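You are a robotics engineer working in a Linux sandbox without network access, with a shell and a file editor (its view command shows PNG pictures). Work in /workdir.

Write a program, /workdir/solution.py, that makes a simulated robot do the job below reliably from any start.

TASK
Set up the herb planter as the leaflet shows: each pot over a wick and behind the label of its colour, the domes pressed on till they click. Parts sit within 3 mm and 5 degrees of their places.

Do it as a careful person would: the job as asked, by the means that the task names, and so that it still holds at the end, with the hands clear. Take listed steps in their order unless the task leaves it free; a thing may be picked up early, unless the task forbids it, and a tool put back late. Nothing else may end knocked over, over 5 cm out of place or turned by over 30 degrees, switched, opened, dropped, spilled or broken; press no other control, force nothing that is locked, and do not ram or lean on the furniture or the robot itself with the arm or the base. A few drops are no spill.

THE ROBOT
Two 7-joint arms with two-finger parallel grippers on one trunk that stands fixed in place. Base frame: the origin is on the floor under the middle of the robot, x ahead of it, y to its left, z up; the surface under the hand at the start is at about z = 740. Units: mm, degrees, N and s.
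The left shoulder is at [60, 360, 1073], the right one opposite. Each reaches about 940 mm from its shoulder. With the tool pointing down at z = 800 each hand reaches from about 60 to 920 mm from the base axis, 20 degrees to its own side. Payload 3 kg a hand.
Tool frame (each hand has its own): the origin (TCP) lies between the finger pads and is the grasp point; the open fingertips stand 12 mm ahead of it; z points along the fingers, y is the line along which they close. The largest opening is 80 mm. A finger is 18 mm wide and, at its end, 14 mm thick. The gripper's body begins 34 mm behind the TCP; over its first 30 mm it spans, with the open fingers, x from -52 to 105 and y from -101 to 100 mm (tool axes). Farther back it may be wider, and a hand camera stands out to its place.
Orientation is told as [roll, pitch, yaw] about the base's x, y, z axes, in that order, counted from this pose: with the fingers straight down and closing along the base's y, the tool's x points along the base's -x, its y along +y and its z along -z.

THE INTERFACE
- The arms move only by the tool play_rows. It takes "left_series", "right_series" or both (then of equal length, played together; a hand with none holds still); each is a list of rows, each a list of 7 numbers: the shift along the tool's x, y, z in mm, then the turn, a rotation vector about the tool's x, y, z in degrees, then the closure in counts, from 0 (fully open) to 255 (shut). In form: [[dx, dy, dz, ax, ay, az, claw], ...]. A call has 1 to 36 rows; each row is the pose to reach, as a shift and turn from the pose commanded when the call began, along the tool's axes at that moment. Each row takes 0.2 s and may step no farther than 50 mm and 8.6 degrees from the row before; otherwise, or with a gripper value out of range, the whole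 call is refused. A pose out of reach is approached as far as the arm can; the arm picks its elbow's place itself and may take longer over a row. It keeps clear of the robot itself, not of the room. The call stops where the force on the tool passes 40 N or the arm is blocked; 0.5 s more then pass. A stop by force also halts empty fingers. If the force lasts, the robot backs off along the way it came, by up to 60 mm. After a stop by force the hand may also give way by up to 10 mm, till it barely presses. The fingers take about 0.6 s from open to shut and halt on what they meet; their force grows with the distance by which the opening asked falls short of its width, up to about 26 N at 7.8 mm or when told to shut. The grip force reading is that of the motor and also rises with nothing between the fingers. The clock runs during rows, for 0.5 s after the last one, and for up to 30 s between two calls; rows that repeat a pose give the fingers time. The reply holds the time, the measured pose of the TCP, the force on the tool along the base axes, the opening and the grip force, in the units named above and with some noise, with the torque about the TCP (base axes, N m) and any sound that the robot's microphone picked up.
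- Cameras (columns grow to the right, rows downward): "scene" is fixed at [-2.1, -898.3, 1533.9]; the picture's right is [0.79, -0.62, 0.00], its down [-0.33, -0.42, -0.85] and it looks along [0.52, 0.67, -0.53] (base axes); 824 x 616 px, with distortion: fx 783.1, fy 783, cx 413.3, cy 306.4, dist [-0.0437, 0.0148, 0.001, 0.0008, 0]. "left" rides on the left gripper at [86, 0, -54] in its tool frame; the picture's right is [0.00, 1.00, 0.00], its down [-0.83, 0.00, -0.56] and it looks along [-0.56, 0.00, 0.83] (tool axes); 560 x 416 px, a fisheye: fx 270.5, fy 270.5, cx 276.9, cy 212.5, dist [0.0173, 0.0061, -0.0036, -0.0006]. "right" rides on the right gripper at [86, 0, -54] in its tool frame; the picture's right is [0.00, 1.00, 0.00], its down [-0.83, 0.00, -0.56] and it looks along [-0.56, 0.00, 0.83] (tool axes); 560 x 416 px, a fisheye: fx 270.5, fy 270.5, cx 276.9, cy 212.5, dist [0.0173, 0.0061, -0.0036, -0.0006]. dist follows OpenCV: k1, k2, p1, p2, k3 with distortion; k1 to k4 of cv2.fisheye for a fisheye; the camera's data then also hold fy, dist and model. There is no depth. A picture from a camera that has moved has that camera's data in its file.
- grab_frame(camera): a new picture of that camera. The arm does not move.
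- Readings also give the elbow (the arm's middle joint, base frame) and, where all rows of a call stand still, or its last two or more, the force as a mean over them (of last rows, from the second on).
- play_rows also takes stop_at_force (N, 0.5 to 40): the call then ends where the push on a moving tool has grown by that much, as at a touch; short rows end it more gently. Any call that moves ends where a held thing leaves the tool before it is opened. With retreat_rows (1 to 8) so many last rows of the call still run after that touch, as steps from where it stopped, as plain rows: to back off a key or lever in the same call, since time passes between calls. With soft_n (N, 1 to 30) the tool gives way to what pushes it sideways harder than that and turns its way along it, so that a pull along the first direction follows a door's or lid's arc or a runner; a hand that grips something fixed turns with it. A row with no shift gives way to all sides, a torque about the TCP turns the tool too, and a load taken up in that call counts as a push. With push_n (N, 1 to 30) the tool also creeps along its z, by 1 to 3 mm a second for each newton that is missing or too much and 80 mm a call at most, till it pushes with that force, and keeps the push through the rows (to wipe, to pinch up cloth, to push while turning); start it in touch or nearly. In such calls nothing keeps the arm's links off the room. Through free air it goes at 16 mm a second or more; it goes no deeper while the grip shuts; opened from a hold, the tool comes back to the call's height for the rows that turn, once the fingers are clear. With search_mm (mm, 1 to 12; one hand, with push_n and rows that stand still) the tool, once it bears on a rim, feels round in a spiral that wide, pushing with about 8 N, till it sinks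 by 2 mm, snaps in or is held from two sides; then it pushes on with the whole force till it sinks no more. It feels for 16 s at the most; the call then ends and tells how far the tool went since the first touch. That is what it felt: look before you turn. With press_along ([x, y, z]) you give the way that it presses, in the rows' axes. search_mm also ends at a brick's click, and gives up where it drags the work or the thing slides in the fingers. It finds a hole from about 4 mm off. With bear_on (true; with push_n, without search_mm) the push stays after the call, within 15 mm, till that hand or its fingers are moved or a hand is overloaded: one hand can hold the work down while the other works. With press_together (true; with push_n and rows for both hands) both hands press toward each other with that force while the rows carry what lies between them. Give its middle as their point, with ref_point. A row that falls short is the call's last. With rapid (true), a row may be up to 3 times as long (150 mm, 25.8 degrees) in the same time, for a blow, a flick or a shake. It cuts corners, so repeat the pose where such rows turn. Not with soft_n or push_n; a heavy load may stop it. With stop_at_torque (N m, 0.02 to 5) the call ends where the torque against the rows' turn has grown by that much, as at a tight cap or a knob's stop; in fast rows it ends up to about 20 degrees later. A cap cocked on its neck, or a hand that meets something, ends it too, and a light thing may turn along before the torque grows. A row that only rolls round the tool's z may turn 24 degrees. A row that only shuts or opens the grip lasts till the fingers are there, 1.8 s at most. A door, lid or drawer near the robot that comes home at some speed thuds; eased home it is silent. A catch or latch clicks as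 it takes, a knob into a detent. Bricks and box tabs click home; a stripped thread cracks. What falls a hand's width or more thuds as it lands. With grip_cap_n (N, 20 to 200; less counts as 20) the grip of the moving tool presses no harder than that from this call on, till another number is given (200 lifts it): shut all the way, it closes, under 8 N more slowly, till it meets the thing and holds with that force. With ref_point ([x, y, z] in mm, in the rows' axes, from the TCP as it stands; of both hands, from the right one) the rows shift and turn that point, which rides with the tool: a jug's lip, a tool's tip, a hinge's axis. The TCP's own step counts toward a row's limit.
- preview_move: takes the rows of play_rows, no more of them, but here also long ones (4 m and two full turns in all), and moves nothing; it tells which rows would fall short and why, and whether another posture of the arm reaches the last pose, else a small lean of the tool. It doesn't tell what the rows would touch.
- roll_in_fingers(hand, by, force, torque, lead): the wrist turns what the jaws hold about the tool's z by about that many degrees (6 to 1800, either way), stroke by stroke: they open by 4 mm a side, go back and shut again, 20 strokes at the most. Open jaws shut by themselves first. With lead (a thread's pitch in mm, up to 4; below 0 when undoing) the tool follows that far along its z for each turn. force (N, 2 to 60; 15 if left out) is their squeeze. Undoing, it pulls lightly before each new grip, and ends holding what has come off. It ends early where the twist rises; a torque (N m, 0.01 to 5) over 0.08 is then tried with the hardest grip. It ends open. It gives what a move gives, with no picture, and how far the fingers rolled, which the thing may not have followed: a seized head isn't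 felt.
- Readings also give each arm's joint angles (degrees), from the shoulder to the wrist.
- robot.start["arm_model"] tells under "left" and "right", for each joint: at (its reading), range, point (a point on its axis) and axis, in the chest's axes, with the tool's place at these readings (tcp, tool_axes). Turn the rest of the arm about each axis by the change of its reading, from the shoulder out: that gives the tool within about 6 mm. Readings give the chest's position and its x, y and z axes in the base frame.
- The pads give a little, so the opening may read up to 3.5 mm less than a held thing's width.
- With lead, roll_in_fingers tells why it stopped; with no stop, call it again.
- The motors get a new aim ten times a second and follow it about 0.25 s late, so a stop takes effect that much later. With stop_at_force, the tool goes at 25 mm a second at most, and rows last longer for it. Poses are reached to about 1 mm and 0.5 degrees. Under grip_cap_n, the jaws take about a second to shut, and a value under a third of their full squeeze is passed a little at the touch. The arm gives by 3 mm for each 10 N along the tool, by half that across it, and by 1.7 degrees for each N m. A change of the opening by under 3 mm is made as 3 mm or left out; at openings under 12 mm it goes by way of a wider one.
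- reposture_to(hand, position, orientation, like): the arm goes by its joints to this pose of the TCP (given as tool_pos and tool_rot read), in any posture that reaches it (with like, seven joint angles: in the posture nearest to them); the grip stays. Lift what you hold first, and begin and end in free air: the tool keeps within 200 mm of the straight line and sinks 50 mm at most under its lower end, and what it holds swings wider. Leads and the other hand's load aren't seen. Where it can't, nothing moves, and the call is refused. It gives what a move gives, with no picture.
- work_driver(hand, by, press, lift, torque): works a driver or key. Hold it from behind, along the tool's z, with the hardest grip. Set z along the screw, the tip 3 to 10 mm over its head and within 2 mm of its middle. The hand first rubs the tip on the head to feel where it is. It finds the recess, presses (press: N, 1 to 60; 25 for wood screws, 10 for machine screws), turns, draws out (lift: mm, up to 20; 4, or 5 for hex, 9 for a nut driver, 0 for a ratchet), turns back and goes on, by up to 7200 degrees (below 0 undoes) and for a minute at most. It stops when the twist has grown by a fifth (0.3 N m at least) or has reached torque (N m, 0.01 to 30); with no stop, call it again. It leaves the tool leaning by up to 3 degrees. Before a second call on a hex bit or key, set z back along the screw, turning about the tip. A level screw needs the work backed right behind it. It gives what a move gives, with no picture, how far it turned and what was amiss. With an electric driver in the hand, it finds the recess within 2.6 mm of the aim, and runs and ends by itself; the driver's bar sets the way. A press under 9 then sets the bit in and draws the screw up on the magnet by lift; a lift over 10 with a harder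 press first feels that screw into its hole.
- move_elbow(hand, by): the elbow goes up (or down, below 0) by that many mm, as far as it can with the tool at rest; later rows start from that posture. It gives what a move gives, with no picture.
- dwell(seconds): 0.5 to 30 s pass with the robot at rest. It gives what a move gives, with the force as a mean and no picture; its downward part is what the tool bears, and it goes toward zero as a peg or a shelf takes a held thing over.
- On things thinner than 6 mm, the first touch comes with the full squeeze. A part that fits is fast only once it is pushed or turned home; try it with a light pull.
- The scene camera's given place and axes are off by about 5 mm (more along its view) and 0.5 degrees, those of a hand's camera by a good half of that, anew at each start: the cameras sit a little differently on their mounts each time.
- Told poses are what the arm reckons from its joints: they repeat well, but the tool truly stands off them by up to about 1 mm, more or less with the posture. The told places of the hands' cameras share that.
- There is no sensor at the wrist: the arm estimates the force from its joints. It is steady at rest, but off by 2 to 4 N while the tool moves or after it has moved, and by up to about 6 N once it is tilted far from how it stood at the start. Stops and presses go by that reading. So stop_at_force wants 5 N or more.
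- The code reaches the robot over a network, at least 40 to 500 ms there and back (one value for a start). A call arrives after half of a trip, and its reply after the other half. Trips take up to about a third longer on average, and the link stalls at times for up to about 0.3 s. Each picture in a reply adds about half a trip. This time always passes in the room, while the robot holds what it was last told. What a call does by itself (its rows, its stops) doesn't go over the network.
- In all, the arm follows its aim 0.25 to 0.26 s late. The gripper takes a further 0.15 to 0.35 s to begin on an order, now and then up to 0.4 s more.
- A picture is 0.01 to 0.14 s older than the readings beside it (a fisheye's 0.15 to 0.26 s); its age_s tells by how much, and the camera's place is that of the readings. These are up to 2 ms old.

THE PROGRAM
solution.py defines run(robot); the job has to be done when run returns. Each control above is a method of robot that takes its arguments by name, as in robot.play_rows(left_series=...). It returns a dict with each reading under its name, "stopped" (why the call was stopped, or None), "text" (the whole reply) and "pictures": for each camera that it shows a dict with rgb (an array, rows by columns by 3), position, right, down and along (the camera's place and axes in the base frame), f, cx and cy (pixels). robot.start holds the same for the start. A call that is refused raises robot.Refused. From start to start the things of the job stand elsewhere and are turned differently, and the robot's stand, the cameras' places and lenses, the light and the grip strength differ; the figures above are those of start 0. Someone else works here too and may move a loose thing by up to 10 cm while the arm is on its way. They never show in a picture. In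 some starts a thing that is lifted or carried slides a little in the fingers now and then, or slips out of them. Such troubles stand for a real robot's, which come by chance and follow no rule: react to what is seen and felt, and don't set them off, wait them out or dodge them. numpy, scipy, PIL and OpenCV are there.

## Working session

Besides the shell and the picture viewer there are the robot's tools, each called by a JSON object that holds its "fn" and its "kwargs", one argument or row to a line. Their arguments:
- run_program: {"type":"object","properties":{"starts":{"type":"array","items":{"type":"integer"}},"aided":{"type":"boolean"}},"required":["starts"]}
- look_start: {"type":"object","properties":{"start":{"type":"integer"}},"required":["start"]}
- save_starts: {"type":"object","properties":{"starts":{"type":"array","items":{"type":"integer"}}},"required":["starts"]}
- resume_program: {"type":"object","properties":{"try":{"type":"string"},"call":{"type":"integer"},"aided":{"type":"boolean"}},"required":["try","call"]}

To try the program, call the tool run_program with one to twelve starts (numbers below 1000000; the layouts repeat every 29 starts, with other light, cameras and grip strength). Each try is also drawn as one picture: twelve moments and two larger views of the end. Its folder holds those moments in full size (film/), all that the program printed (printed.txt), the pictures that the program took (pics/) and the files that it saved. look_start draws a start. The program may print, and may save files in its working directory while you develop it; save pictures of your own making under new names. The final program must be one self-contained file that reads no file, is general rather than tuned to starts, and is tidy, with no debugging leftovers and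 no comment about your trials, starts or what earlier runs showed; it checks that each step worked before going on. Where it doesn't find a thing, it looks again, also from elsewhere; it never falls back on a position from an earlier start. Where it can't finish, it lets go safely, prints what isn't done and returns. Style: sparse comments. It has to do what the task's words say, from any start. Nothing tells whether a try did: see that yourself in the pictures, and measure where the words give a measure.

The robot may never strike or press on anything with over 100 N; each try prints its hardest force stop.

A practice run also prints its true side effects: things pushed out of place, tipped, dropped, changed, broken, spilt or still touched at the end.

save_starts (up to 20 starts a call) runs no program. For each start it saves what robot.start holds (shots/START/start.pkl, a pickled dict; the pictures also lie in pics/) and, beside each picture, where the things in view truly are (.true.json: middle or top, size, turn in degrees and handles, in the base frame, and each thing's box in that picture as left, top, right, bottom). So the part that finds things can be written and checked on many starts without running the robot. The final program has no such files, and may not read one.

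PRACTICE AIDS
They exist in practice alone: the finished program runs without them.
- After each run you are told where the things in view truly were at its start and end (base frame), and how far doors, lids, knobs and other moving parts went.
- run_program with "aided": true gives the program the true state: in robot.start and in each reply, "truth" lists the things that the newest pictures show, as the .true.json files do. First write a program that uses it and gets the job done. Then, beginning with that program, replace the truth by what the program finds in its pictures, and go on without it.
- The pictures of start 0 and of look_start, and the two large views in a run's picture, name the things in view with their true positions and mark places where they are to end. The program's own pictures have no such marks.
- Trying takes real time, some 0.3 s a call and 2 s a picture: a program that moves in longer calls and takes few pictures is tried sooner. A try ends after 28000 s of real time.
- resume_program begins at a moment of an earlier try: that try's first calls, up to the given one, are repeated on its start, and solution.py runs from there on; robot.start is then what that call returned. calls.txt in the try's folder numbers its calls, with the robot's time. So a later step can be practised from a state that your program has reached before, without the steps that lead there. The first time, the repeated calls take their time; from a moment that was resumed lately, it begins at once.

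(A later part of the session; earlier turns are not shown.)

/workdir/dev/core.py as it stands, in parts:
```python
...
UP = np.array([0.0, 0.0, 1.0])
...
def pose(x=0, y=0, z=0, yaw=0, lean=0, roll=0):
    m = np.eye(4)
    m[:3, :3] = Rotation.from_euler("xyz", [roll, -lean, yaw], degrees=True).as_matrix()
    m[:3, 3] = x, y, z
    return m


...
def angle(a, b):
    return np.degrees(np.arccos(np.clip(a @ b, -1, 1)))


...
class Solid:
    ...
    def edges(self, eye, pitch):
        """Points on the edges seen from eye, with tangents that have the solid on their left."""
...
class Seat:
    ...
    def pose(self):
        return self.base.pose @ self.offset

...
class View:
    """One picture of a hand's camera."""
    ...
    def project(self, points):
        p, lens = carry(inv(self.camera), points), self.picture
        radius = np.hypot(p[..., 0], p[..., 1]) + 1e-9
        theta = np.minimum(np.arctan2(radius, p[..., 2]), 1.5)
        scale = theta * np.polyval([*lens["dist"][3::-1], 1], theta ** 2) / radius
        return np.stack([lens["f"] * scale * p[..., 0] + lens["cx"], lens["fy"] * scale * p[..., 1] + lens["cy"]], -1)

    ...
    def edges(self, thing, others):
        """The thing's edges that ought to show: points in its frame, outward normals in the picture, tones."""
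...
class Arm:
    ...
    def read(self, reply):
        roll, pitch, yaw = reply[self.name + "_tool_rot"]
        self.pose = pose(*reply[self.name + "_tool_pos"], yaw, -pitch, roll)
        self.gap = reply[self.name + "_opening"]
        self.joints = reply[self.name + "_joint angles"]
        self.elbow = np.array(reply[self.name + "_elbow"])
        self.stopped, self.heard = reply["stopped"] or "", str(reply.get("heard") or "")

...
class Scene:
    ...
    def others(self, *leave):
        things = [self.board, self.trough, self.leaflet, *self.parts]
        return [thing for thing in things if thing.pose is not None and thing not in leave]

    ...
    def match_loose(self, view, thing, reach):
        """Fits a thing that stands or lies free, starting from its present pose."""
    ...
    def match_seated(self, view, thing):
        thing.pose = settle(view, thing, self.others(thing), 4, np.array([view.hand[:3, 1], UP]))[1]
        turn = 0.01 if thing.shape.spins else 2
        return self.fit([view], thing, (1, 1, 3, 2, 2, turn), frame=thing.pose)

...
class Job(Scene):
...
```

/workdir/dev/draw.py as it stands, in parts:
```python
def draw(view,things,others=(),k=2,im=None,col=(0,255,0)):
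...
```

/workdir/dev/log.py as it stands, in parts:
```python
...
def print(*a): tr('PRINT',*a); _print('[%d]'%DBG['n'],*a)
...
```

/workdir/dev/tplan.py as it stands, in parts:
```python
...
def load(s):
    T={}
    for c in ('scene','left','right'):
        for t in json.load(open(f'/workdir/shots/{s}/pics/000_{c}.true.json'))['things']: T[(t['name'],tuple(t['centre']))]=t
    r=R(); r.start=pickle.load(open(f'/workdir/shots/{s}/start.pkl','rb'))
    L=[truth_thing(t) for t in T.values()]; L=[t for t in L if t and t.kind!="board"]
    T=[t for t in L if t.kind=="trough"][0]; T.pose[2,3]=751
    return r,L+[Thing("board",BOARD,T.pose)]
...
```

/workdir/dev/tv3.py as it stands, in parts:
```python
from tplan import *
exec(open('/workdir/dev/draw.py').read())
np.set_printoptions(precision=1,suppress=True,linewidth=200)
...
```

```bash
cd /workdir && cat dev/src/50_job.py; cat dev/build.py
```

```text
# ---------------------------------------------------------------- the job

def levelled(part):
    """The part's pose without the slight tilt of its seat or of a measurement."""
    x, y, z, yaw, lean, roll = coords(part.pose)
    return pose(x, y, z, yaw) if part.upright else part.pose


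def hover_height(hand):
    """How far above its aim the hand must be for its camera to look down on it."""
    return 50 + 1.3 * max(0, coords(hand)[4])


class Job(Scene):

    # ------------------------------------------------------------ getting about

    def route(self, arm, goal):
        """Up, across and down, as low as is safe."""
        points, pace = hand_skin(arm.opening)[::2], 45
        if arm.load:
            points, pace = np.vstack([points, carry(arm.hold, arm.load.shape.skin[::2])]), 30
        things, start = self.others(arm.load), arm.aim
        far = norm((goal - start)[:2, 3]) > 40
        for height in np.arange(min(start[2, 3], goal[2, 3]), self.level + 290, 12):
            first, last = (raised(m, max(0, height - m[2, 3])) for m in (start, goal))
            across = arm.between(first, last, pace)
            swept = np.array([carry(m, points) for m in [first] + arm.between(first, last, 15, 5)])
            if gaps(swept, things, self.level + 75 * far, 25).min() > 20 * far + 2:
                break
        up = arm.between(start, first, pace) + [first] if first[2, 3] > start[2, 3] else []
        down = [last] + arm.between(last, goal, pace * 0.7) if last[2, 3] > goal[2, 3] else []
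        return up + across + down + [goal]

    def travel(self, arm, goal):
        for other in self.arms:
            if other is not arm:
                self.park(other)
        if not arm.play(self.route(arm, goal)):
            raise Trouble(f"the {arm.name} hand did not get there ({arm.stopped or 'fell short'})")

    def park(self, arm):
        spot = pose(*arm.shoulder[:2] + [430, 210 * arm.side], self.level + 270, 25 * arm.side)
        if norm((spot - arm.aim)[:3, 3]) > 30:
            arm.play(self.route(arm, spot))

    def station(self, arm, x, y, height, twist=0, lean=0):
        """A pose to look from, at that place over the board or as near to it as the arm reaches."""
        point = carry(self.board.pose, np.array([x, y, height]))
        while True:
            place = pose(*point, arm.bearing(pose(*point)) + twist, lean)
            if arm.stretch(place) < arm.REACH - 15:
                return place
            point[:2] += 0.02 * (arm.shoulder - point)[:2]

    def look_from(self, arm, *station):
        self.travel(arm, self.station(arm, *station))
        return self.look(arm)

    # ------------------------------------------------------------ finding things

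    def orient(self):
        views = [View(self.robot.start["pictures"][arm.name], arm) for arm in self.arms[::-1]]
        self.board.pose = pose(650, 0, TABLE + BOARD_HEIGHT)
        stations = ((arm, x, 120 * arm.side, 300) for x in (-80, 40) for arm in self.arms)
        more = (self.look_from(*station) for station in stations)
        if not any(self.spot_trough(view, self.level) for view in chain(views, more)):
            raise Trouble("the trough is not to be seen")
        self.board.pose = self.trough.pose
        self.leaflet.pose = self.board.pose @ pose(115, 0, -BOARD_HEIGHT, lean=-27)
        for arm in self.arms:
            views = []
            for x, y, *rest in ((-70, 60, 250, 0, 0), (-60, 90, 190, -45 * arm.side, 15),
                                (-60, 20, 180, 80 * arm.side, -10), (-90, 0, 160, 25 * arm.side, -12)):
                view = self.look_from(arm, x, y * arm.side, *rest)
                if not views:
                    self.balance(view)
                    view = View(view.picture, arm)
                    if self.deck.pose is None:
                        self.spot(view, self.deck)
                views.append(view)
            self.calibrate(arm, views)
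            overview = self.look_from(arm, -50, 280 * arm.side, 250)
            for part in self.parts:
                if part.pose is None and (part.kind in ("wick", "pot")) == (arm.side > 0):
                    self.spot(overview, part)
        assumed = self.leaflet.pose
        if not any(self.spot_leaflet(view) for view in (overview, views[0])):
            self.leaflet.pose = assumed

    def find(self, parts):
        """Looks for the parts whose places are not known, from one place after another."""
        for x, y in ((-50, 250), (-70, 0), (60, 300), (-170, 250), (-50, 470)):
            for arm in self.arms if parts[0].kind in ("wick", "deck", "pot") else self.arms[::-1]:
                if all(part.pose is not None for part in parts):
                    return
                view = self.look_from(arm, x, y * arm.side, 250)
                for part in parts:
                    if part.pose is None:
                        self.spot(view, part)

    def watch(self, view, part):
        """Makes sure that the part and its loose neighbours are where they were."""
        before = part.middle
        if not self.confirm(view, part):
            if not self.spot(view, part) or norm(part.middle - before) > 8:
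                raise Trouble(f"the {part} is not where it was")
        if norm(part.middle - before) > 12:
            raise Trouble(f"the {part} has moved")

    # ------------------------------------------------------------ handling

    def pick(self, part, plan):
        arm = plan.arm
        arm.opening, arm.width = plan.grip.opening, plan.grip.width
        hand = levelled(part) @ plan.hand
        self.travel(arm, raised(hand, hover_height(hand)))
        self.watch(self.look(arm), part)
        arm.go(raised(levelled(part) @ plan.hand, 24), pace=15)
        self.watch(self.look(arm), part)
        hand = levelled(part) @ plan.hand
        arm.go(raised(hand, 20))
        if not arm.go(hand, pace=5, trim=0, stop_at_force=9):
            raise Trouble(f"the hand met something on its way to the {part}")
        arm.set_opening(0)
        if abs(arm.gap - arm.width) > 3:
            raise Trouble(f"the fingers closed to {arm.gap} mm on the {part}")
        arm.load, arm.hold, part.seat = part, inv(plan.hand), None
        arm.play([raised(hand, z) for z in (1.5, 4, 8, 14, 22, 32, 44, 56, 64, 66, 66)])
        self.inspect_load(arm)

    def inspect_load(self, arm):
        part = arm.load
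        if abs(arm.gap - arm.width) > 4:
            raise Trouble(f"the {part} slipped out of the fingers")
        view = self.look(arm)
        self.check_hold(view)
        return view

    def put(self, plan, seat):
        arm, part = plan.arm, plan.arm.load
        offset = inv(seat.pose) @ plan.goal

        def hand(height):
            return raised(seat.pose @ offset @ inv(arm.hold), height)

        depth = seat.depth
        self.travel(arm, hand(depth + hover_height(hand(0)) - 15))
        self.sight_seat(self.inspect_load(arm), seat)
        for shift in ((0, 0), (0, 0), (1.2, 0), (-1.2, 0), (0, 1.2), (0, -1.2)):
            arm.go(hand(depth + 10), pace=10)
            self.inspect_load(arm)
            arm.go(pose(*shift) @ hand(depth + 6))
            if self.press(arm, pose(*shift) @ hand(0), seat):
                break
        else:
            raise Trouble(f"the {part} does not go home")
        part.pose, part.seat = seat.pose @ offset, seat if depth else None
        self.let_go(arm)

    def press(self, arm, home, seat):
        """Lowers the load till it bears; tells whether it is home then."""
        clicks = seat.base.kind == "pot"
        for force in (20, 28, 36) if clicks else (8, 14, 22):
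            arm.go(raised(home, -1 - force / 3), pace=3, trim=0, stop_at_force=force)
            short = arm.pose[2, 3] - home[2, 3]
            if "snap" in arm.heard if clicks else short < (2 if seat.depth else 5):
                return True
            if short > seat.depth - 2.5:
                return False
        return False

    def let_go(self, arm):
        arm.load = None
        arm.set_opening(arm.width + RELEASE)
        arm.go(raised(arm.aim, hover_height(arm.aim)), pace=12)

    def recover(self, arm):
        if arm.load:
            arm.load.pose = arm.load.seat = None
            self.let_go(arm)
        else:
            if arm.opening == 0:
                arm.set_opening(min(80, arm.gap + 12))
            arm.go(raised(arm.aim, max(0, self.level + 130 - arm.aim[2, 3])), pace=12)

    def plans(self, part, start, goal, without=None):
        return plans(self.arms, part, start, goal, self.others(part, without), self.level - BOARD_HEIGHT)

    def stopovers(self, part):
        """Free places to put a part for a while."""
        yield from (seat for seat in self.holders if seat.kind == part.kind and not self.occupant(seat))
        rests = [np.eye(4)] if part.kind in ("deck", "pot", "dome") else []
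        if not part.upright:
            lying = resting(part.shape, part.shape.lying)
            rests += [pose(yaw=yaw) @ pose(*-part.at(lying).middle[:2]) @ lying for yaw in range(0, 360, 45)]
        for y in (0, -80, 80, -200, 200, -300, 300):
            for x, rest in product((-150, -100), rests):
                spot = Seat(part.kind, self.board, pose(x, y) @ rest)
                skin = carry(raised(spot.pose, 13), part.shape.skin)
                if gaps(skin, self.others(part), -np.inf, 12).min() >= 12:
                    yield spot
        if part.kind in ("wick", "label"):
            yield from (seat for seat in self.seats if seat.kind == part.kind and not self.occupant(seat))

    def moves(self, parts, seat):
        """The next move towards filling the seat: straight there, else a neighbour aside, else by a stopover."""
        direct = [(part, plan, seat) for part in parts for plan in self.plans(part, levelled(part), seat.pose)[:1]]
        yield from sorted(direct, key=lambda move: move[1].cost)
        loose = [other for other in self.parts if other.pose is not None and other.seat is None and other not in parts]
        for part, other in product(parts, loose):
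            if norm(other.middle - part.middle) < 200 and self.plans(part, levelled(part), seat.pose, other):
                for stop in self.stopovers(other):
                    if norm(stop.pose[:3, 3] - other.middle) > 50:
                        yield from ((other, plan, stop) for plan in self.plans(other, levelled(other), stop.pose)[:1])
        for part in parts:
            for stop in self.stopovers(part):
                if self.plans(part, stop.pose, seat.pose):
                    yield from ((part, plan, stop) for plan in self.plans(part, levelled(part), stop.pose)[:1])

    def done(self, seat):
        part = self.occupant(seat)
        return part is not None and seat.takes(part)

    def fill(self, seat):
        earlier = self.seats[:self.seats.index(seat)]
        parts = [part for part in self.parts if seat.takes(part) and part.seat not in earlier]
        self.find(parts)
        move = next(self.moves([part for part in parts if part.pose is not None], seat), None)
        if not move:
            raise Trouble(f"no way to bring a {seat.kind} to its place")
        part, plan, target = move
        try:
            self.pick(part, plan)
            self.put(plan, target)
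            self.confirm(self.look(plan.arm), part)
        except Trouble:
            self.recover(plan.arm)
            raise

    def run(self):
        self.orient()
        self.find(self.parts)
        for seat in self.seats:
            for attempt in range(5):
                try:
                    if not self.done(seat):
                        self.fill(seat)
                except Trouble as trouble:
                    print(f"{seat.colour} {seat.kind}: {trouble}".strip())
        for arm in self.arms:
            self.park(arm)


def run(robot):
    Job(robot).run()
import glob,sys
src=''.join(open(f).read() for f in sorted(glob.glob('/workdir/dev/src/*.py')))
open('/workdir/dev/core.py','w').write(src)
for h in sys.argv[1:]: src+='\n\n'+open('/workdir/dev/'+h+'.py').read()
open('/workdir/solution.py','w').write(src)
```

```bash
cd /workdir && cat dev/truth.py dev/log.py dev/aid.py dev/draw.py dev/tplan.py; ls runs; ls runs/007_start0 | head; du -sh runs
```

```text
KEYS={'wick':'wick','deck':'deck','pot':'pot','dome':'dome','label':'label','float':'float','trough':'trough','board':'board'}
LCOL={'basil':'orange','thyme':'blue','parsley':'yellow'}
def truth_thing(t):
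    n=t['name']; kind=[k for k in KEYS if k in n]
    if not kind: return None
    kind=kind[0]; col=''
    if kind=='pot': col=n.split()[0]
    if kind=='label': col=LCOL[n.split()[0]]
    shape={'wick':WICK,'deck':DECK,'dome':DOME,'float':FLOAT,'trough':TROUGH,'board':BOARD}.get(kind) or (POTS if kind=='pot' else LABELS)[col]
    h=t['size'][2] if kind!='deck' else 14.5
    c=np.array(t['centre'],float)
    if t['tilt']<25:
        if kind not in('board',): c[2]=(c[2]+sum(t['foot_top_z']))/3
        m=pose(*c,t['yaw']+90)@pose(z=-h/2)
    else:
        m=pose(*c,t['yaw']+90,-t['tilt'])@pose(z=-h/2)
    return Thing(kind,shape,m,col)
import pickle,time,sys,traceback
np.set_printoptions(precision=1,suppress=True,linewidth=220)
DBG={'views':[],'n':0,'t':0,'truth':None,'trace':[]}
def tr(*a): DBG['trace'].append('%3d %5.0f '%(DBG['n'],DBG['t'])+' '.join(str(x) for x in a))
class Spy:
    def __init__(s,r): s.r=r; s.start=r.start; s.Refused=r.Refused; DBG['truth']=r.start.get('truth')
    def __getattr__(s,n):
        def f(**k):
            x=getattr(s.r,n)(**k); DBG['n']+=1; DBG['t']=x.get('t',DBG['t']); DBG['last']=x
            if n=='grab_frame': DBG['truth']=x.get('truth')
            return x
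        return f
_play=Arm.play
def play(self,path,**o):
    ok=_play(self,path,**o); c=sys._getframe(1); c=c.f_back if c.f_code.co_name in('go','set_opening') else c
    tr('   ',self.name[0],c.f_code.co_name,len(path),coords(path[-1]),'miss',(self.pose-path[-1])[:3,3],'gap',self.gap,'F',np.array(DBG['last'][self.name+'_ft_force']),'q',np.int32(self.joints),'OK' if ok else 'STOP '+self.stopped[:60],self.heard)
    return ok
Arm.play=play
_look=Scene.look
def look(self,arm):
    v=_look(self,arm); f=sys._getframe(1); tag=f.f_code.co_name+'<'+f.f_back.f_code.co_name
    st=[(t.kind,t.colour,None if t.pose is None else t.pose.copy(),None if t.seat is None else (self.holders+self.seats).index(t.seat) if t.seat in self.holders+self.seats else -1) for t in [self.board,self.trough,self.leaflet]+self.parts]
    p=dict(v.picture); p['rgb']=cv2.imencode('.png',p['rgb'])[1]
    part=f.f_locals.get('part')
    DBG['views'].append(dict(tag=tag,n=DBG['n'],arm=arm.name,pic=p,pose=arm.pose,gap=arm.gap,truth=DBG['truth'],state=st,lens=arm.lens,balance=arm.balance,load=self.parts.index(arm.load) if arm.load else None,hold=arm.hold,part=self.parts.index(part) if part in self.parts else None))
    tr('LOOK',len(DBG['views'])-1,tag,arm.name)
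    return v
Scene.look=look
_pick=Job.pick
def pick(self,part,plan):
    tr('PICK',part,plan.arm.name,'cost %.1f'%plan.cost,coords(part.pose),'grip',coords(plan.hand)); return _pick(self,part,plan)
Job.pick=pick
_print=print
def print(*a): tr('PRINT',*a); _print('[%d]'%DBG['n'],*a)
def run(robot):
    t0=time.process_time()
    try: Job(Spy(robot)).run()
    except Exception: _print(traceback.format_exc()[-900:])
    finally:
        _print('calls',DBG['n'],'views',len(DBG['views']),'t',DBG['t'],'cpu %.0f'%(time.process_time()-t0))
        pickle.dump(DBG['views'],open('views.pkl','wb')); open('trace.txt','w').write('\n'.join(DBG['trace']))
def TT(kind,colour=None): return [t for t in map(truth_thing,DBG['truth']) if t and t.kind==kind and colour in(None,t.colour)]
def spot_trough(self,view,level):
    self.trough.pose=TT('trough')[0].pose; self.trough.pose[2,3]=751; return True
_spot,_confirm=Scene.spot,Scene.confirm
def spot(self,view,part):
    old=part.pose
    c=[t for t in TT(part.kind,part.colour) if all(o.kind!=part.kind or norm(o.middle-t.middle)>9 for o in self.others(part))]
    part.pose=part.seat=None
    if not c: return False
    t=c[0] if old is None else min(c,key=lambda t:norm(t.pose-old))
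    if not t.upright:
        r=_spot(self,view,part); tr('SPOTV',part,r and coords(part.pose),'truth',t.middle,coords(t.pose)); _print('  lying',part,DBG['n'],t.middle,r and part.middle); return r
    part.pose=t.pose
    for s in self.holders:
        if s.kind==part.kind and norm((s.pose-t.pose)[:3,3])<4: part.seat=s
    tr('SPOT',part,coords(part.pose)); return True
def confirm(self,view,thing,reach=16):
    c=[t for t in TT(thing.kind,thing.colour) if norm(t.middle-thing.middle)<16]
    if not c: tr('GONE',thing); return False
    tr('CONF',thing,'d',c[0].middle-thing.middle,'tilt %.0f'%angle(c[0].pose[:3,2],UP),'relT',coords(inv(self.trough.pose)@c[0].pose))
    if not c[0].upright: return _confirm(self,view,thing)
    m=c[0].pose
    if thing.shape.spins and thing.upright: m=pose(*m[:3,3],coords(thing.pose)[3])
    thing.pose=m; return True
def check_hold(self,view):
    arm,part=view.arm,view.arm.load
    c=[(t,truth_thing(t)) for t in DBG['truth']]; c=[(t,x) for t,x in c if x and x.kind==part.kind and x.colour==part.colour]
    if not c: return
    t,x=min(c,key=lambda a:norm(a[1].middle-part.middle)); d=x.middle-part.middle
    tr('HOLD',part,'d(hand)',view.hand[:3,:3].T@d,'tilt',t['tilt'],'yaw',t['yaw'],'gap',arm.gap)
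    if norm(d)>2 and norm(d)<20 and part.upright: _print('  slide',part,DBG['n'],view.hand[:3,:3].T@d,t['tilt']); part.pose=pose(*d)@part.pose; arm.hold=inv(view.hand)@part.pose
_cal=Scene.calibrate
def calibrate(self,arm,views):
    keep=[t.pose for t in(self.trough,self.deck)]; _cal(self,arm,views)
    tr('CAL',step_of(arm.lens).round(2).tolist(),[coords(inv(k)@t.pose).round(2).tolist() for k,t in zip(keep,(self.trough,self.deck))])
    self.trough.pose,self.deck.pose=keep; self.board.pose=keep[0]
Scene.spot_trough=spot_trough; Scene.spot=spot; Scene.confirm=confirm; Scene.check_hold=check_hold; Scene.sight_seat=lambda *a:None; Scene.calibrate=calibrate
def draw(view,things,others=(),k=2,im=None,col=(0,255,0)):
    if im is None: im=cv2.resize(view.picture['rgb'][...,::-1],None,fx=k,fy=k,interpolation=cv2.INTER_CUBIC); im[cv2.resize(np.uint8(~view.free),None,fx=k,fy=k,interpolation=0)>0]//=2
    for t in things:
        if t.kind=='board': continue
        P,N,_=view.edges(t,[o for o in list(things)+list(others) if o is not t])
        for p,n in zip(view.project(carry(t.pose,P)),N):
            q=(p+.5)*k-.5
            cv2.line(im,tuple(np.int32(q*16)),tuple(np.int32((q+3*n)*16)),(255,0,255),1,16,4); im[int(round(q[1]))%im.shape[0],int(round(q[0]))%im.shape[1]]=col
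    return im
import sys,json,pickle,time; sys.path.insert(0,'/workdir/dev')
from core import *
exec(open('/workdir/dev/truth.py').read())
class R: pass
def load(s):
    T={}
    for c in ('scene','left','right'):
        for t in json.load(open(f'/workdir/shots/{s}/pics/000_{c}.true.json'))['things']: T[(t['name'],tuple(t['centre']))]=t
    r=R(); r.start=pickle.load(open(f'/workdir/shots/{s}/start.pkl','rb'))
    L=[truth_thing(t) for t in T.values()]; L=[t for t in L if t and t.kind!="board"]
    T=[t for t in L if t.kind=="trough"][0]; T.pose[2,3]=751
    return r,L+[Thing("board",BOARD,T.pose)]
if __name__=='__main__':
  for s in map(int,sys.argv[1:]):
    r,L=load(s); arms=[Arm(r,'left'),Arm(r,'right')]
    T=[t for t in L if t.kind=='trough'][0].pose; T[2,3]=751
    for t in L:
        if t.kind=='board': t.pose=T
    L.append(Thing('leaflet',LEAFLET,T@pose(130,20,-11,lean=-27)))
    def get(k,c=''): return [t for t in L if t.kind==k and t.colour==c]
    jobs=[(w,T@pose(15,y,6)) for w,y in zip(sorted(get('wick'),key=lambda t:t.pose[1,3]),(-55,20,95))]
    jobs+=[(get('deck')[0],T@pose(z=53.5))]
    jobs+=[(get('pot',c)[0],T@pose(15,ROWS[c],26)) for c in('yellow','blue','orange')]
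    jobs+=[(w,T@pose(15,y,84)) for w,y in zip(sorted(get('dome'),key=lambda t:-t.pose[1,3]),(95,20,-55))]
    jobs+=[(get('label',c)[0],T@pose(-38,ROWS[c],46)) for c in ROWS]
    jobs+=[(get('float')[0],T@pose(15,-116,18))]
    out=[];t0=time.time()
    for p,g in jobs:
        P=plans(arms,p,p.pose,g,[t for t in L if t is not p],740)
        if P:
            a=P[0]; u=coords(p.pose@a.grip); v=coords(a.goal@a.grip)
            out.append('%s:%s%.0f/%d,%d,%d'%(p.kind[:2],a.arm.name[0],a.cost,round(v[4]),round(u[3]),round(v[3])))
        else: out.append(p.kind[:2]+':NONE')
        p.pose=g
    print(s,T[:2,3],'%.0fs'%(time.time()-t0),' '.join(out),flush=True)
003_start5
004_start5
005_start3
005_start5
006_start5
007_start0
007_start10
007_start11
007_start2
007_start21
007_start25
007_start6
007_start9
calls.txt
film
film.png
pics
printed.txt
solution.py
trace.txt
views.pkl
820M	runs
```

```bash
cd /workdir && head -c 7000 runs/007_start0/trace.txt; python3 -c "
import pickle
v=pickle.load(open('runs/007_start0/views.pkl','rb'))
print(len(v)); print(v[0].keys()); print(v[0]['truth'][:3])
for x in v: print(x['n'],x['arm'],x['tag'],x['part'] if 'part' in x else None, x['load'])
"
```

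```text
  1     3     r park 8 [ 489.7 -570.  1021.   -25.    -0.     0. ] miss [ 0.2 -0.4  0. ] gap 80.0 F [ 1.5 -0.7  0.1] q [-11  -8 -14 135  -2  52   1] OK 
  2     5     l travel 7 [ 720.    15.  1001.   -27.6   -0.     0. ] miss [-0.1 -0.2 -0.1] gap 80.0 F [0.9 1.2 0.1] q [20 40 11 69 -7 70  3] OK 
  3     5 LOOK 0 look_from<orient left
  3     5 SPOT deck [640.  -45.  751.1   0.   -0.    0. ]
  4     8     l travel 8 [730.   45.  941.  -70.2  15.    0. ] miss [0.  0.4 0.6] gap 80.0 F [-0.2 -1.2 -0.7] q [  4  38  23  88  -4  44 -45] OK 
  5     8 LOOK 1 look_from<orient left
  6    14     l travel 19 [716.6 -17.3 931.   50.1 -10.   -0. ] miss [ 0.  -0.2 -0.4] gap 80.0 F [-1.1 -0.5  0.7] q [27 49  0 64  9 68 74] OK 
  7    14 LOOK 2 look_from<orient left
  8    17     l travel 10 [674.6 -29.  911.   -7.3 -12.    0. ] miss [ 0.3  0.1 -0.5] gap 80.0 F [-0.4 -1.5 -0.5] q [26 50  8 63 -1 77 24] OK 
  9    17 LOOK 3 look_from<orient left
  9    17 CAL [-0.69, -0.93, -1.15, -0.27, -0.07, 0.17] [[-0.15, -0.48, 0.15, -0.09, -0.29, 0.21], [-0.76, 0.23, 1.26, -0.2, 0.16, -0.09]]
 10    21     l travel 8 [ 740.   235.  1001.   -10.4   -0.     0. ] miss [-0.6  0.2  0.1] gap 80.0 F [ 0.4 -1.4  1. ] q [ 7 28  3 88 -1 62  1] OK 
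 11    21 LOOK 4 look_from<orient left
 11    21 SPOT wick [825.  160.  750.8   0.   -0.    0. ]
 11    21 SPOT wick [825.  222.  750.8   0.   -0.    0. ]
 11    21 SPOT wick [825.  284.  750.8   0.   -0.    0. ]
 11    21 SPOT orange pot [680. 275. 751.   0.  -0.   0.]
 11    21 SPOT blue pot [710. 168. 751.  65.  -0.   0.]
 11    21 SPOT yellow pot [630. 180. 751.   0.  -0.   0.]
 12    25     l park 11 [ 489.7  570.  1021.    25.    -0.     0. ] miss [-1.6 -0.9 -0.8] gap 80.0 F [-0.1 -1.1 -0.9] q [-11  -8 -14 136  -2  52   0] OK 
 13    29     r travel 13 [ 720.  -105.  1001.    21.1   -0.     0. ] miss [-0.3  1.1  0.6] gap 80.0 F [ 0.7  0.2 -0.2] q [14 32  8 83 -5 64  2] OK 
 14    29 LOOK 5 look_from<orient right
 15    32     r travel 8 [ 730.  -135.   941.    63.6   15.     0. ] miss [ 0.  -0.3  0.6] gap 80.0 F [ 0.4  0.3 -0.8] q [ -1  32  20  97   0  41 -48] OK 
 16    32 LOOK 6 look_from<orient right
 17    38     r travel 19 [730.  -65.  931.  -56.2 -10.    0. ] miss [-0.1  0.4  0.6] gap 80.0 F [-1.  -0.5 -0.8] q [23 42 -2 75 12 64 72] OK 
 18    38 LOOK 7 look_from<orient right
 19    41     r travel 10 [700.  -45.  911.    1.2 -12.   -0. ] miss [-0.2  0.4  0.1] gap 80.0 F [-0.2  2.  -0.3] q [21 46  5 70  1 73 24] OK 
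 20    41 LOOK 8 look_from<orient right
 20    41 CAL [-1.32, 0.32, -0.95, -0.32, -0.01, 0.19] [[-0.03, 0.22, -0.84, -0.37, -0.27, -0.2], [-0.94, 0.27, 0.78, -0.29, -0.17, -0.0]]
 21    45     r travel 8 [ 740.  -325.  1001.     2.9   -0.     0. ] miss [0.3 0.2 0. ] gap 80.0 F [ 0.8  0.5 -0.2] q [ 3 26  0 91  0 62  0] OK 
 22    45 LOOK 9 look_from<orient right
 22    45 SPOT dome [ 612.  -261.   750.8  172.    -0.     0. ]
 22    45 SPOT dome [ 730.  -265.   750.8    0.    -0.     0. ]
 22    45 SPOT dome [ 622.  -353.   750.8  164.    -0.     0. ]
 22    45 SPOT orange label [ 825. -317.  754.    0.   -0.    0.]
 22    45 SPOT blue label [ 825. -389.  754.    0.   -0.    0.]
 22    45 SPOT yellow label [ 825. -245.  754.    0.   -0.    0.]
 22    45 SPOT float [ 866. -383.  751.  166.   -0.    0.]
 22    45 PICK wick left cost 11.0 [825.  284.  750.8   0.   -0.    0. ] grip [  0.   0.  47. -20.  35.   0.]
 23    51     r park 9 [ 489.7 -570.  1021.   -25.    -0.     0. ] miss [ 0.3  0.1 -0.3] gap 80.0 F [-0.1 -0.1 -1. ] q [-11  -8 -14 136  -2  52   0] OK 
 24    55     l travel 12 [825.  284.  893.3 -20.   35.    0. ] miss [-0.6 -0.5 -1.2] gap 29.6 F [ 1.9 -2.1  2.3] q [ -6  42  13  98   8   7 -26] OK 
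 25    55 LOOK 10 pick<pick left
 25    55 CONF wick d [0. 0. 0.] tilt 0 relT [ 35.  329.   -0.2   0.   -0.    0. ]
 26    58     l pick 6 [825.  284.  821.8 -20.   35.    0. ] miss [ 0.1  0.6 -0.3] gap 29.6 F [ 0.6 -2.4  0.3] q [ -7  51  15  95   7   1 -28] OK 
 27    58 LOOK 11 pick<pick left
 27    58 CONF wick d [0. 0. 0.] tilt 0 relT [ 35.  329.   -0.2   0.   -0.    0. ]
 28    60     l pick 2 [825.  284.  817.8 -20.   35.    0. ] miss [0.1 0.4 0.4] gap 29.6 F [ 1.9 -2.3  1.4] q [ -7  51  15  95   7   1 -28] OK 
 29    62     l pick 6 [825.  284.  797.8 -20.   35.    0. ] miss [-0.1  0.3 -0.5] gap 29.6 F [-0.2 -1.7  2.2] q [ -7  54  15  93   7   0 -28] OK 
 30    64     l pick 3 [825.  284.  797.8 -20.   35.    0. ] miss [ 0.  -0.4 -0.3] gap 9.9 F [ 0.8 -1.9  2.1] q [ -6  54  14  93   7   0 -28] OK 
 31    67     l pick 11 [825.  284.  863.8 -20.   35.    0. ] miss [ 0.2 -0.1  0.5] gap 9.9 F [ 1.9 -2.5  1. ] q [ -6  45  14  97   7   4 -26] OK 
 32    67 LOOK 12 inspect_load<pick left
 32    67 HOLD wick d(hand) [ 1.   0.3 -0. ] tilt 0 yaw -90.0 gap 9.9
 33    72     l travel 19 [ 805.  -100.   898.5  -20.    35.    -0. ] miss [-1.3 -0.2  0.4] gap 9.9 F [ 0.  -2.1  2.9] q [ 39  61 -12  61   2  23  15] OK 
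 34    72 LOOK 13 inspect_load<put left
 34    72 HOLD wick d(hand) [0.3 0.3 0.1] tilt 0 yaw -91.0 gap 9.9
 35    76     l put 9 [ 805. -100.  828.  -20.   35.   -0.] miss [-0.1  0.2 -0.1] gap 9.9 F [ 1.1 -2.2  3.3] q [ 38  70 -12  55   2  20  16] OK 
 36    76 LOOK 14 inspect_load<put left
 36    76 HOLD wick d(hand) [ 0.4 -0.1  0.4] tilt 0 yaw -91.0 gap 9.9
 37    78     l put 2 [ 805. -100.  824.  -20.   35.   -0.] miss [0.  0.  0.1] gap 9.9 F [ 0.8 -1.2  2.2] q [ 38  71 -11  54   2  20  16] OK 
 38    81     l press 9 [ 805.  -100.   800.3  -20.    35.    -0. ] miss [-0.3 -0.2  2.9] gap 9.9 F [ 0.  -0.6  4.7] q [ 38  74 -12  51   2  20  17] OK 
 39    83     l let_go 3 [ 805.  -100.   800.3  -20.    35.    -0. ] miss [-0.3 -0.1  2.8] gap 18.8 F [ 1.2 -1.7  0.6] q [ 38  74 -12  51   2  20  16] OK 
 40    86     l let_go 9 [ 805.  -100.   895.8  -20.    35.    -0. ] miss [ 0.4 -0.2 -0.5] gap 18.8 F [ 1.8 -2.9  0.4] q [ 39  62 -11  60   1  24  15] OK 
 41    86 LOOK 15 fill<run left
 41    86 CONF wick d [0.  0.  0.2] tilt 0 relT [ 15.  -55.    6.2  -1.   -0.    0. ]
 41    86 PICK wick left cost 6.3 [825.  222.  750.8   0.   -0.    0. ] grip [ 0.  0. 47.  0. 25.  0.]
 42    90     l travel 9 [825.  222.  880.3   0.   25.    0. ] miss [ 0.9 -0.2  1.5] gap 29.9 F [-0.4 -1.7  1.5] q [ 20  45 -11  89   6  21   8] OK 
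 43    90 LOOK 16 pick<pick left
 43    90 CONF wick d [0. 0. 0.] tilt 0 relT [ 35.  267.   -0.2   0.   -0.    0. ]
 44    93     l pick 5 [825.  222.  821.8   0.   25.    0. ] miss [0.6 0.1 0.8] gap 29.9 F [-0.1 -2.4  0.7] q [ 19  51 -10  87   6  17   8] OK 
 45    93 LOOK 17 pick<pick left
 45    93 CONF wick d [0. 0. 0.] tilt 0 relT [ 35.  267.   -0.2   0.   -0.    0. ]
 46    95     l pick 2 [825.  222.  817.8   0.   25.    0. ] miss [0.6 0.4 0.3] gap 29.9 F [ 0.8 -2.8  3.2] q [ 19  52 -10  87   7  16   8] OK 
 47    97     l pick 6 [825.  222.  797.8   0.   25.    0. ] miss [ 0.3 -0.5 -0.5] gap 29.9 F [-0.4 -1.1  2.2] q [ 19  54 -10  86   7  14   8] OK 
 48    99     l pick 3 [825.  222.  797.8   0.   25.    0. ] mi105
dict_keys(['tag', 'n', 'arm', 'pic', 'pose', 'gap', 'truth', 'state', 'lens', 'balance', 'load', 'hold', 'part'])
[{'name': 'wick stick', 'centre': [825.0, 160.0, 778.0], 'size': [10.0, 10.0, 55.0], 'yaw': -90.0, 'tilt': 0, 'foot_top_z': [751.0, 806.0]}, {'name': 'wick stick', 'centre': [825.0, 222.0, 778.0], 'size': [10.0, 10.0, 55.0], 'yaw': -90.0, 'tilt': 0, 'foot_top_z': [751.0, 806.0]}, {'name': 'wick stick', 'centre': [825.0, 284.0, 778.0], 'size': [10.0, 10.0, 55.0], 'yaw': -90.0, 'tilt': 0, 'foot_top_z': [751.0, 806.0]}]
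3 left look_from<orient None None
5 left look_from<orient None None
7 left look_from<orient None None
9 left look_from<orient None None
11 left look_from<orient None None
14 right look_from<orient None None
16 right look_from<orient None None
18 right look_from<orient None None
20 right look_from<orient None None
22 right look_from<orient None None
25 left pick<pick 2 None
27 left pick<pick 2 None
32 left inspect_load<pick 2 2
34 left inspect_load<put 2 2
36 left inspect_load<put 2 2
41 left fill<run 2 None
43 left pick<pick 1 None
45 left pick<pick 1 None
50 left inspect_load<pick 1 1
52 left inspect_load<put 1 1
54 left inspect_load<put 1 1
59 left fill<run 1 None
61 left pick<pick 0 None
63 left pick<pick 0 None
71 left look_from<find None None
73 left pick<pick 0 None
75 left pick<pick 0 None
80 left inspect_load<pick 0 0
82 left inspect_load<put 0 0
84 left inspect_load<put 0 0
88 left inspect_load<put 0 0
93 left fill<run 0 None
96 right pick<pick 3 None
98 right pick<pick 3 None
103 right inspect_load<pick 3 3
105 right inspect_load<put 3 3
107 right inspect_load<put 3 3
112 right fill<run 3 None
114 right pick<pick 6 None
116 right pick<pick 6 None
121 right inspect_load<pick 6 6
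123 right inspect_load<put 6 6
125 right inspect_load<put 6 6
130 right fill<run 6 None
133 left pick<pick 5 None
135 left pick<pick 5 None
143 left look_from<find None None
145 left pick<pick 5 None
147 left pick<pick 5 None
155 left look_from<find None None
157 left pick<pick 5 None
159 left pick<pick 5 None
164 left inspect_load<pick 5 5
166 left inspect_load<put 5 5
168 left inspect_load<put 5 5
173 left fill<run 5 None
175 left pick<pick 4 None
177 left pick<pick 4 None
182 left inspect_load<pick 4 4
184 left inspect_load<put 4 4
186 left inspect_load<put 4 4
191 left fill<run 4 None
193 left pick<pick 7 None
195 left pick<pick 7 None
200 left inspect_load<pick 7 7
202 left inspect_load<put 7 7
204 left inspect_load<put 7 7
210 left fill<run 7 None
213 right pick<pick 9 None
215 right pick<pick 9 None
220 right inspect_load<pick 9 9
222 right inspect_load<put 9 9
224 right inspect_load<put 9 9
230 right fill<run 9 None
232 right pick<pick 8 None
234 right pick<pick 8 None
239 right inspect_load<pick 8 8
241 right inspect_load<put 8 8
243 right inspect_load<put 8 8
249 right fill<run 8 None
251 right pick<pick 10 None
253 right pick<pick 10 None
258 right inspect_load<pick 10 10
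260 right inspect_load<put 10 10
262 right inspect_load<put 10 10
267 right fill<run 10 None
269 right pick<pick 11 None
271 right pick<pick 11 None
276 right inspect_load<pick 11 11
278 right inspect_load<put 11 11
280 right inspect_load<put 11 11
285 right fill<run 11 None
287 right pick<pick 12 None
289 right pick<pick 12 None
294 right inspect_load<pick 12 12
296 right inspect_load<put 12 12
298 right inspect_load<put 12 12
303 right fill<run 12 None
305 right pick<pick 13 None
307 right pick<pick 13 None
312 right inspect_load<pick 13 13
314 right inspect_load<put 13 13
316 right inspect_load<put 13 13
320 right inspect_load<put 13 13
325 right fill<run 13 None
```

```bash
cd /workdir && cat > dev/ev.py <<'EOF'
import sys,json,pickle,time,glob; sys.path.insert(0,'/workdir/dev')
from core import *
exec(open('/workdir/dev/truth.py').read()); exec(open('/workdir/dev/draw.py').read())
np.set_printoptions(precision=1,suppress=True,linewidth=220)
class R: pass
_r=R(); _r.start=pickle.load(open('/workdir/shots/0/start.pkl','rb'))
RUNS=sorted(glob.glob('/workdir/runs/*/views.pkl'))
def views(run): return pickle.load(open(run if run.endswith('pkl') else f'/workdir/runs/{run}/views.pkl','rb'))
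def mk(v,S=None,state=True):
    S=S or Job(_r); arm=S.arms[v['arm']=='right']
    arm.pose,arm.gap=v['pose'],v['gap']; arm.aim=arm.pose
    if state:
        arm.lens,arm.balance=v['lens'],v['balance']; arm.hold=v['hold']; arm.load=None if v['load'] is None else S.parts[v['load']]
        for t,(k,c,p,s) in zip([S.board,S.trough,S.leaflet]+S.parts,v['state']):
            t.pose=p; t.seat=None if s in(None,-1) else (S.holders+S.seats)[s]
    p=dict(v['pic']); p['rgb']=cv2.imdecode(p['rgb'],1)
    return S,View(p,arm)
def TT(v,kind,colour=None): return [t for t in map(truth_thing,v['truth']) if t and t.kind==kind and colour in(None,t.colour)]
def near(v,p):
    c=TT(v,p.kind,p.colour); return min(c,key=lambda t:norm(t.middle-p.middle)) if c else None
def sheet(ims,cols,name):
    while len(ims)%cols: ims=ims+[ims[0]*0]
    cv2.imwrite(name,np.vstack([np.hstack(ims[i:i+cols]) for i in range(0,len(ims),cols)]))
def crop(view,im,pt,k,w=330,h=330):
    u=np.int32((view.project(np.array(pt,float))+.5)*k); x=np.clip(u[0]-w//2,0,im.shape[1]-w); y=np.clip(u[1]-h//2,0,im.shape[0]-h); return im[y:y+h,x:x+w].copy()
def txt(im,s): cv2.putText(im,s,(3,14),0,.45,(0,0,0),3); cv2.putText(im,s,(3,14),0,.45,(255,255,255),1); return im
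EOF
cat > dev/e1.py <<'EOF'
from ev import *
import collections
res=collections.defaultdict(list)
rng=np.random.default_rng(0)
for run in RUNS:
    V=views(run); prev=None
    for i,v in enumerate(V):
        if v['tag'] in('pick<pick','fill<run'):
            S,view=mk(v); p=S.parts[v['part']]; t=near(v,p)
            if t is None or norm(t.middle-p.middle)>15: continue
            tag='placed' if v['tag']=='fill<run' else 'close' if prev=='pick<pick' else 'hover'
            p.pose=pose(*rng.normal(0,1.5,2))@p.pose
            n=len(view.edges(p,S.others(p))[0])
            sc=S.match_seated(view,p) if p.seat else S.match_loose(view,p,16)
            d=p.middle-t.middle
            res[p.kind,tag,bool(p.seat)].append((sc or 0,*d,n))
            if (sc or 0)<.45 or norm(d)>2.5: print(run[14:-10],i,tag,p,'%.2f'%(sc or 0),d,n,'tilt %.0f'%angle(p.pose[:3,2],UP))
        prev=v['tag']
for k,a in sorted(res.items()):
    a=np.array(a); print(k,len(a),'score med %.2f min %.2f'%(np.median(a[:,0]),a[:,0].min()),'mean',a[:,1:4].mean(0),'sd',a[:,1:4].std(0),'n',np.median(a[:,4]))
EOF
python3 dev/build.py truth log aid; cd dev; time python3 e1.py > /tmp/e1.txt; grep -c . /tmp/e1.txt; grep '^(' /tmp/e1.txt; grep -v '^(' /tmp/e1.txt | head -60
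```

```text
84
('deck', 'close', False) 9 score med 0.76 min 0.73 mean [-0.4 -0.1  0.1] sd [0.5 0.6 0.4] n 302.0
('deck', 'hover', False) 9 score med 0.80 min 0.77 mean [-0.5 -0.2  0.1] sd [0.6 0.7 0.4] n 347.0
('deck', 'placed', True) 9 score med 0.84 min 0.81 mean [-0.5 -0.2  0.1] sd [0.5 0.7 0.5] n 349.0
('dome', 'close', False) 29 score med 0.60 min 0.43 mean [-0.4 -0.1  0.2] sd [0.9 0.7 0.1] n 116.0
('dome', 'hover', False) 29 score med 0.59 min 0.45 mean [-0.4 -0.   0.2] sd [0.9 0.7 0. ] n 111.0
('dome', 'placed', False) 2 score med 0.49 min 0.47 mean [0.6 0.1 0.2] sd [0.3 1.5 0. ] n 109.5
('dome', 'placed', True) 27 score med 0.39 min 0.24 mean [-0.1  0.  -1. ] sd [1.5 0.9 1.7] n 85.0
('float', 'close', False) 8 score med 0.76 min 0.60 mean [0.3 0.3 0. ] sd [1.2 0.7 0. ] n 81.0
('float', 'close', True) 1 score med 0.75 min 0.75 mean [0.3 1.4 1.4] sd [0. 0. 0.] n 61.0
('float', 'hover', False) 8 score med 0.76 min 0.70 mean [0.2 0.3 0. ] sd [1.  0.6 0. ] n 79.5
('float', 'hover', True) 1 score med 0.80 min 0.80 mean [0.9 1.8 0. ] sd [0. 0. 0.] n 59.0
('float', 'placed', True) 9 score med 0.60 min 0.52 mean [ 0.4  0.5 -0.2] sd [0.9 0.8 1.1] n 50.0
('label', 'close', True) 28 score med 0.85 min 0.55 mean [ 0.7 -0.2 -1.3] sd [0.7 0.7 1.1] n 55.0
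('label', 'hover', True) 28 score med 0.85 min 0.62 mean [ 0.4 -0.2 -0.6] sd [0.7 0.7 1.4] n 55.0
('label', 'placed', True) 27 score med 0.78 min 0.56 mean [ 0.3  0.  -0.1] sd [0.7 0.8 1.1] n 55.0
('pot', 'close', False) 29 score med 0.69 min 0.49 mean [ 0.2 -0.1  0.1] sd [0.7 0.7 0.1] n 98.0
('pot', 'hover', False) 29 score med 0.75 min 0.65 mean [-0.1 -0.1  0.1] sd [0.7 0.7 0.1] n 95.0
('pot', 'placed', True) 27 score med 0.81 min 0.49 mean [-0.4  0.3  0.6] sd [0.9 1.  1. ] n 77.0
('wick', 'close', True) 28 score med 0.84 min 0.73 mean [-0.1  0.1 -0.6] sd [1.  0.8 0.9] n 48.0
('wick', 'hover', True) 28 score med 0.78 min 0.62 mean [-0.2  0.1 -0.9] sd [1.1 0.7 1.7] n 48.0
('wick', 'placed', True) 27 score med 0.85 min 0.71 mean [-0.8  0.2 -0.4] sd [0.9 0.9 1.1] n 52.0
006_start5 16 hover wick 0.87 [ 1.1  0.3 -3.2] 47 tilt 1
006_start5 22 hover wick 0.86 [-2.4  0.8  1.4] 47 tilt 1
006_start5 57 placed dome 0.41 [ 2.2  1.7 -4.1] 74 tilt 2
006_start5 63 placed dome 0.42 [ 0.3 -0.5 -1.3] 89 tilt 1
006_start5 69 placed dome 0.34 [-1.1 -1.2  0.3] 87 tilt 1
007_start0 31 placed wick 0.83 [-3.2  2.1  1.8] 51 tilt 1
007_start0 61 placed orange pot 0.86 [-1.4  0.7  2. ] 76 tilt 0
007_start0 67 placed dome 0.39 [-1.7  0.5  1.5] 86 tilt 2
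007_start0 73 placed dome 0.42 [-0.8  1.  -0.3] 87 tilt 1
007_start0 79 placed dome 0.29 [-2.7 -0.2  1.2] 86 tilt 1
007_start10 45 placed blue pot 0.49 [-3.3  3.1  3.3] 77 tilt 1
007_start10 57 placed dome 0.39 [ 1.6  0.5 -0.9] 80 tilt 2
007_start10 69 placed dome 0.41 [ 0.7  1.  -0.6] 89 tilt 1
007_start10 75 placed dome 0.30 [-0.7  0.9  1.9] 84 tilt 2
007_start10 76 hover float 0.76 [2.  1.6 0. ] 79 tilt 0
007_start10 81 placed float 0.86 [ 2.4  1.7 -0.3] 60 tilt 0
007_start10 87 placed orange label 0.85 [0.1 2.1 2. ] 55 tilt 1
007_start10 94 hover yellow label 0.72 [-0.   1.5  2.5] 55 tilt 1
007_start10 95 close yellow label 0.78 [2.1 1.5 1. ] 55 tilt 3
007_start10 99 placed yellow label 0.56 [-0.6  2.   1.9] 55 tilt 2
007_start11 10 hover wick 0.62 [ 0.8  0.1 -3.1] 48 tilt 1
007_start11 11 close wick 0.73 [ 0.7  0.7 -2.5] 48 tilt 2
007_start11 15 placed wick 0.76 [-3.1 -1.   0.9] 50 tilt 1
007_start11 59 placed dome 0.40 [ 0.1  0.4 -2. ] 87 tilt 1
007_start11 65 placed dome 0.41 [ 1.   0.5 -3.3] 88 tilt 1
007_start11 71 placed dome 0.39 [ 0.7  0.1 -2.7] 78 tilt 0
007_start11 73 close orange label 0.91 [ 1.5 -0.5 -2.8] 55 tilt 1
007_start11 78 hover blue label 0.95 [ 0.3 -0.3 -2.8] 55 tilt 1
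007_start11 79 close blue label 0.73 [ 1.9 -0.3 -2.7] 55 tilt 1
007_start2 11 close wick 0.85 [ 2.2 -0.9 -0.9] 48 tilt 2
007_start2 22 hover wick 0.69 [ 1.8 -1.  -2.1] 48 tilt 1
007_start2 41 close blue pot 0.49 [ 2.3 -1.   0.1] 100 tilt 0
007_start2 59 close dome 0.43 [ 1.7 -1.4  0.2] 116 tilt 0
007_start2 63 placed dome 0.24 [-1.8 -0.1  1.2] 87 tilt 0
007_start2 75 placed dome 0.43 [ 1.6 -0.6 -2.2] 77 tilt 1
007_start2 76 hover orange label 0.81 [ 1.7 -0.9 -1.8] 55 tilt 1
007_start21 57 placed dome 0.38 [ 2.2  1.8 -2.8] 77 tilt 1
007_start21 63 placed dome 0.36 [ 0.7  0.7 -2.1] 89 tilt 0
007_start21 69 placed dome 0.35 [ 0.2  0.5 -1.7] 89 tilt 1
007_start21 70 hover orange label 0.86 [ 1.7 -0.3 -1.8] 55 tilt 0
007_start21 82 hover yellow label 0.87 [ 1.9 -0.1 -2. ] 51 tilt 1
007_start25 16 hover wick 0.82 [ 0.9  0.3 -2.6] 48 tilt 0
007_start25 22 hover wick 0.66 [ 0.6  0.4 -2.7] 48 tilt 0
007_start25 57 placed dome 0.35 [ 0.6 -0.4 -2.1] 82 tilt 1
007_start25 63 placed dome 0.37 [-0.7  0.   0.3] 85 tilt 1
007_start25 69 placed dome 0.32 [-2.5 -0.9  2.1] 85 tilt 1
007_start6 10 hover wick 0.76 [ 0.5  0.1 -3.3] 48 tilt 1
007_start6 58 placed dome 0.39 [-1.   0.2 -1.8] 84 tilt 1
007_start6 70 placed dome 0.35 [-3.3 -0.9  0.5] 86 tilt 2
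007_start6 71 hover orange label 0.89 [ 0.7 -0.6 -2.4] 55 tilt 2
007_start6 72 close orange label 0.95 [ 0.4 -0.4 -2.8] 55 tilt 1
007_start6 77 hover blue label 0.96 [-0.  -0.7 -2.5] 55 tilt 1
007_start6 84 hover yellow label 0.90 [ 1.6 -0.5 -2.2] 55 tilt 0
007_start6 85 close yellow label 0.94 [-0.5 -0.6 -2.7] 55 tilt 1
007_start9 10 hover wick 0.89 [ 1.4 -0.5 -3.6] 47 tilt 1
007_start9 11 close wick 0.82 [-2.3 -2.   0.1] 47 tilt 1
007_start9 19 hover wick 0.86 [-0.3 -1.1 -2.7] 48 tilt 1
007_start9 25 hover wick 0.68 [ 1.  -0.9 -3.3] 48 tilt 0
007_start9 60 placed dome 0.39 [-1.3 -0.9 -0.7] 82 tilt 1
007_start9 66 placed dome 0.43 [ 1.9 -2.6 -3.8] 73 tilt 1
real	0m30.938s
user	0m30.857s
sys	0m0.312s
```

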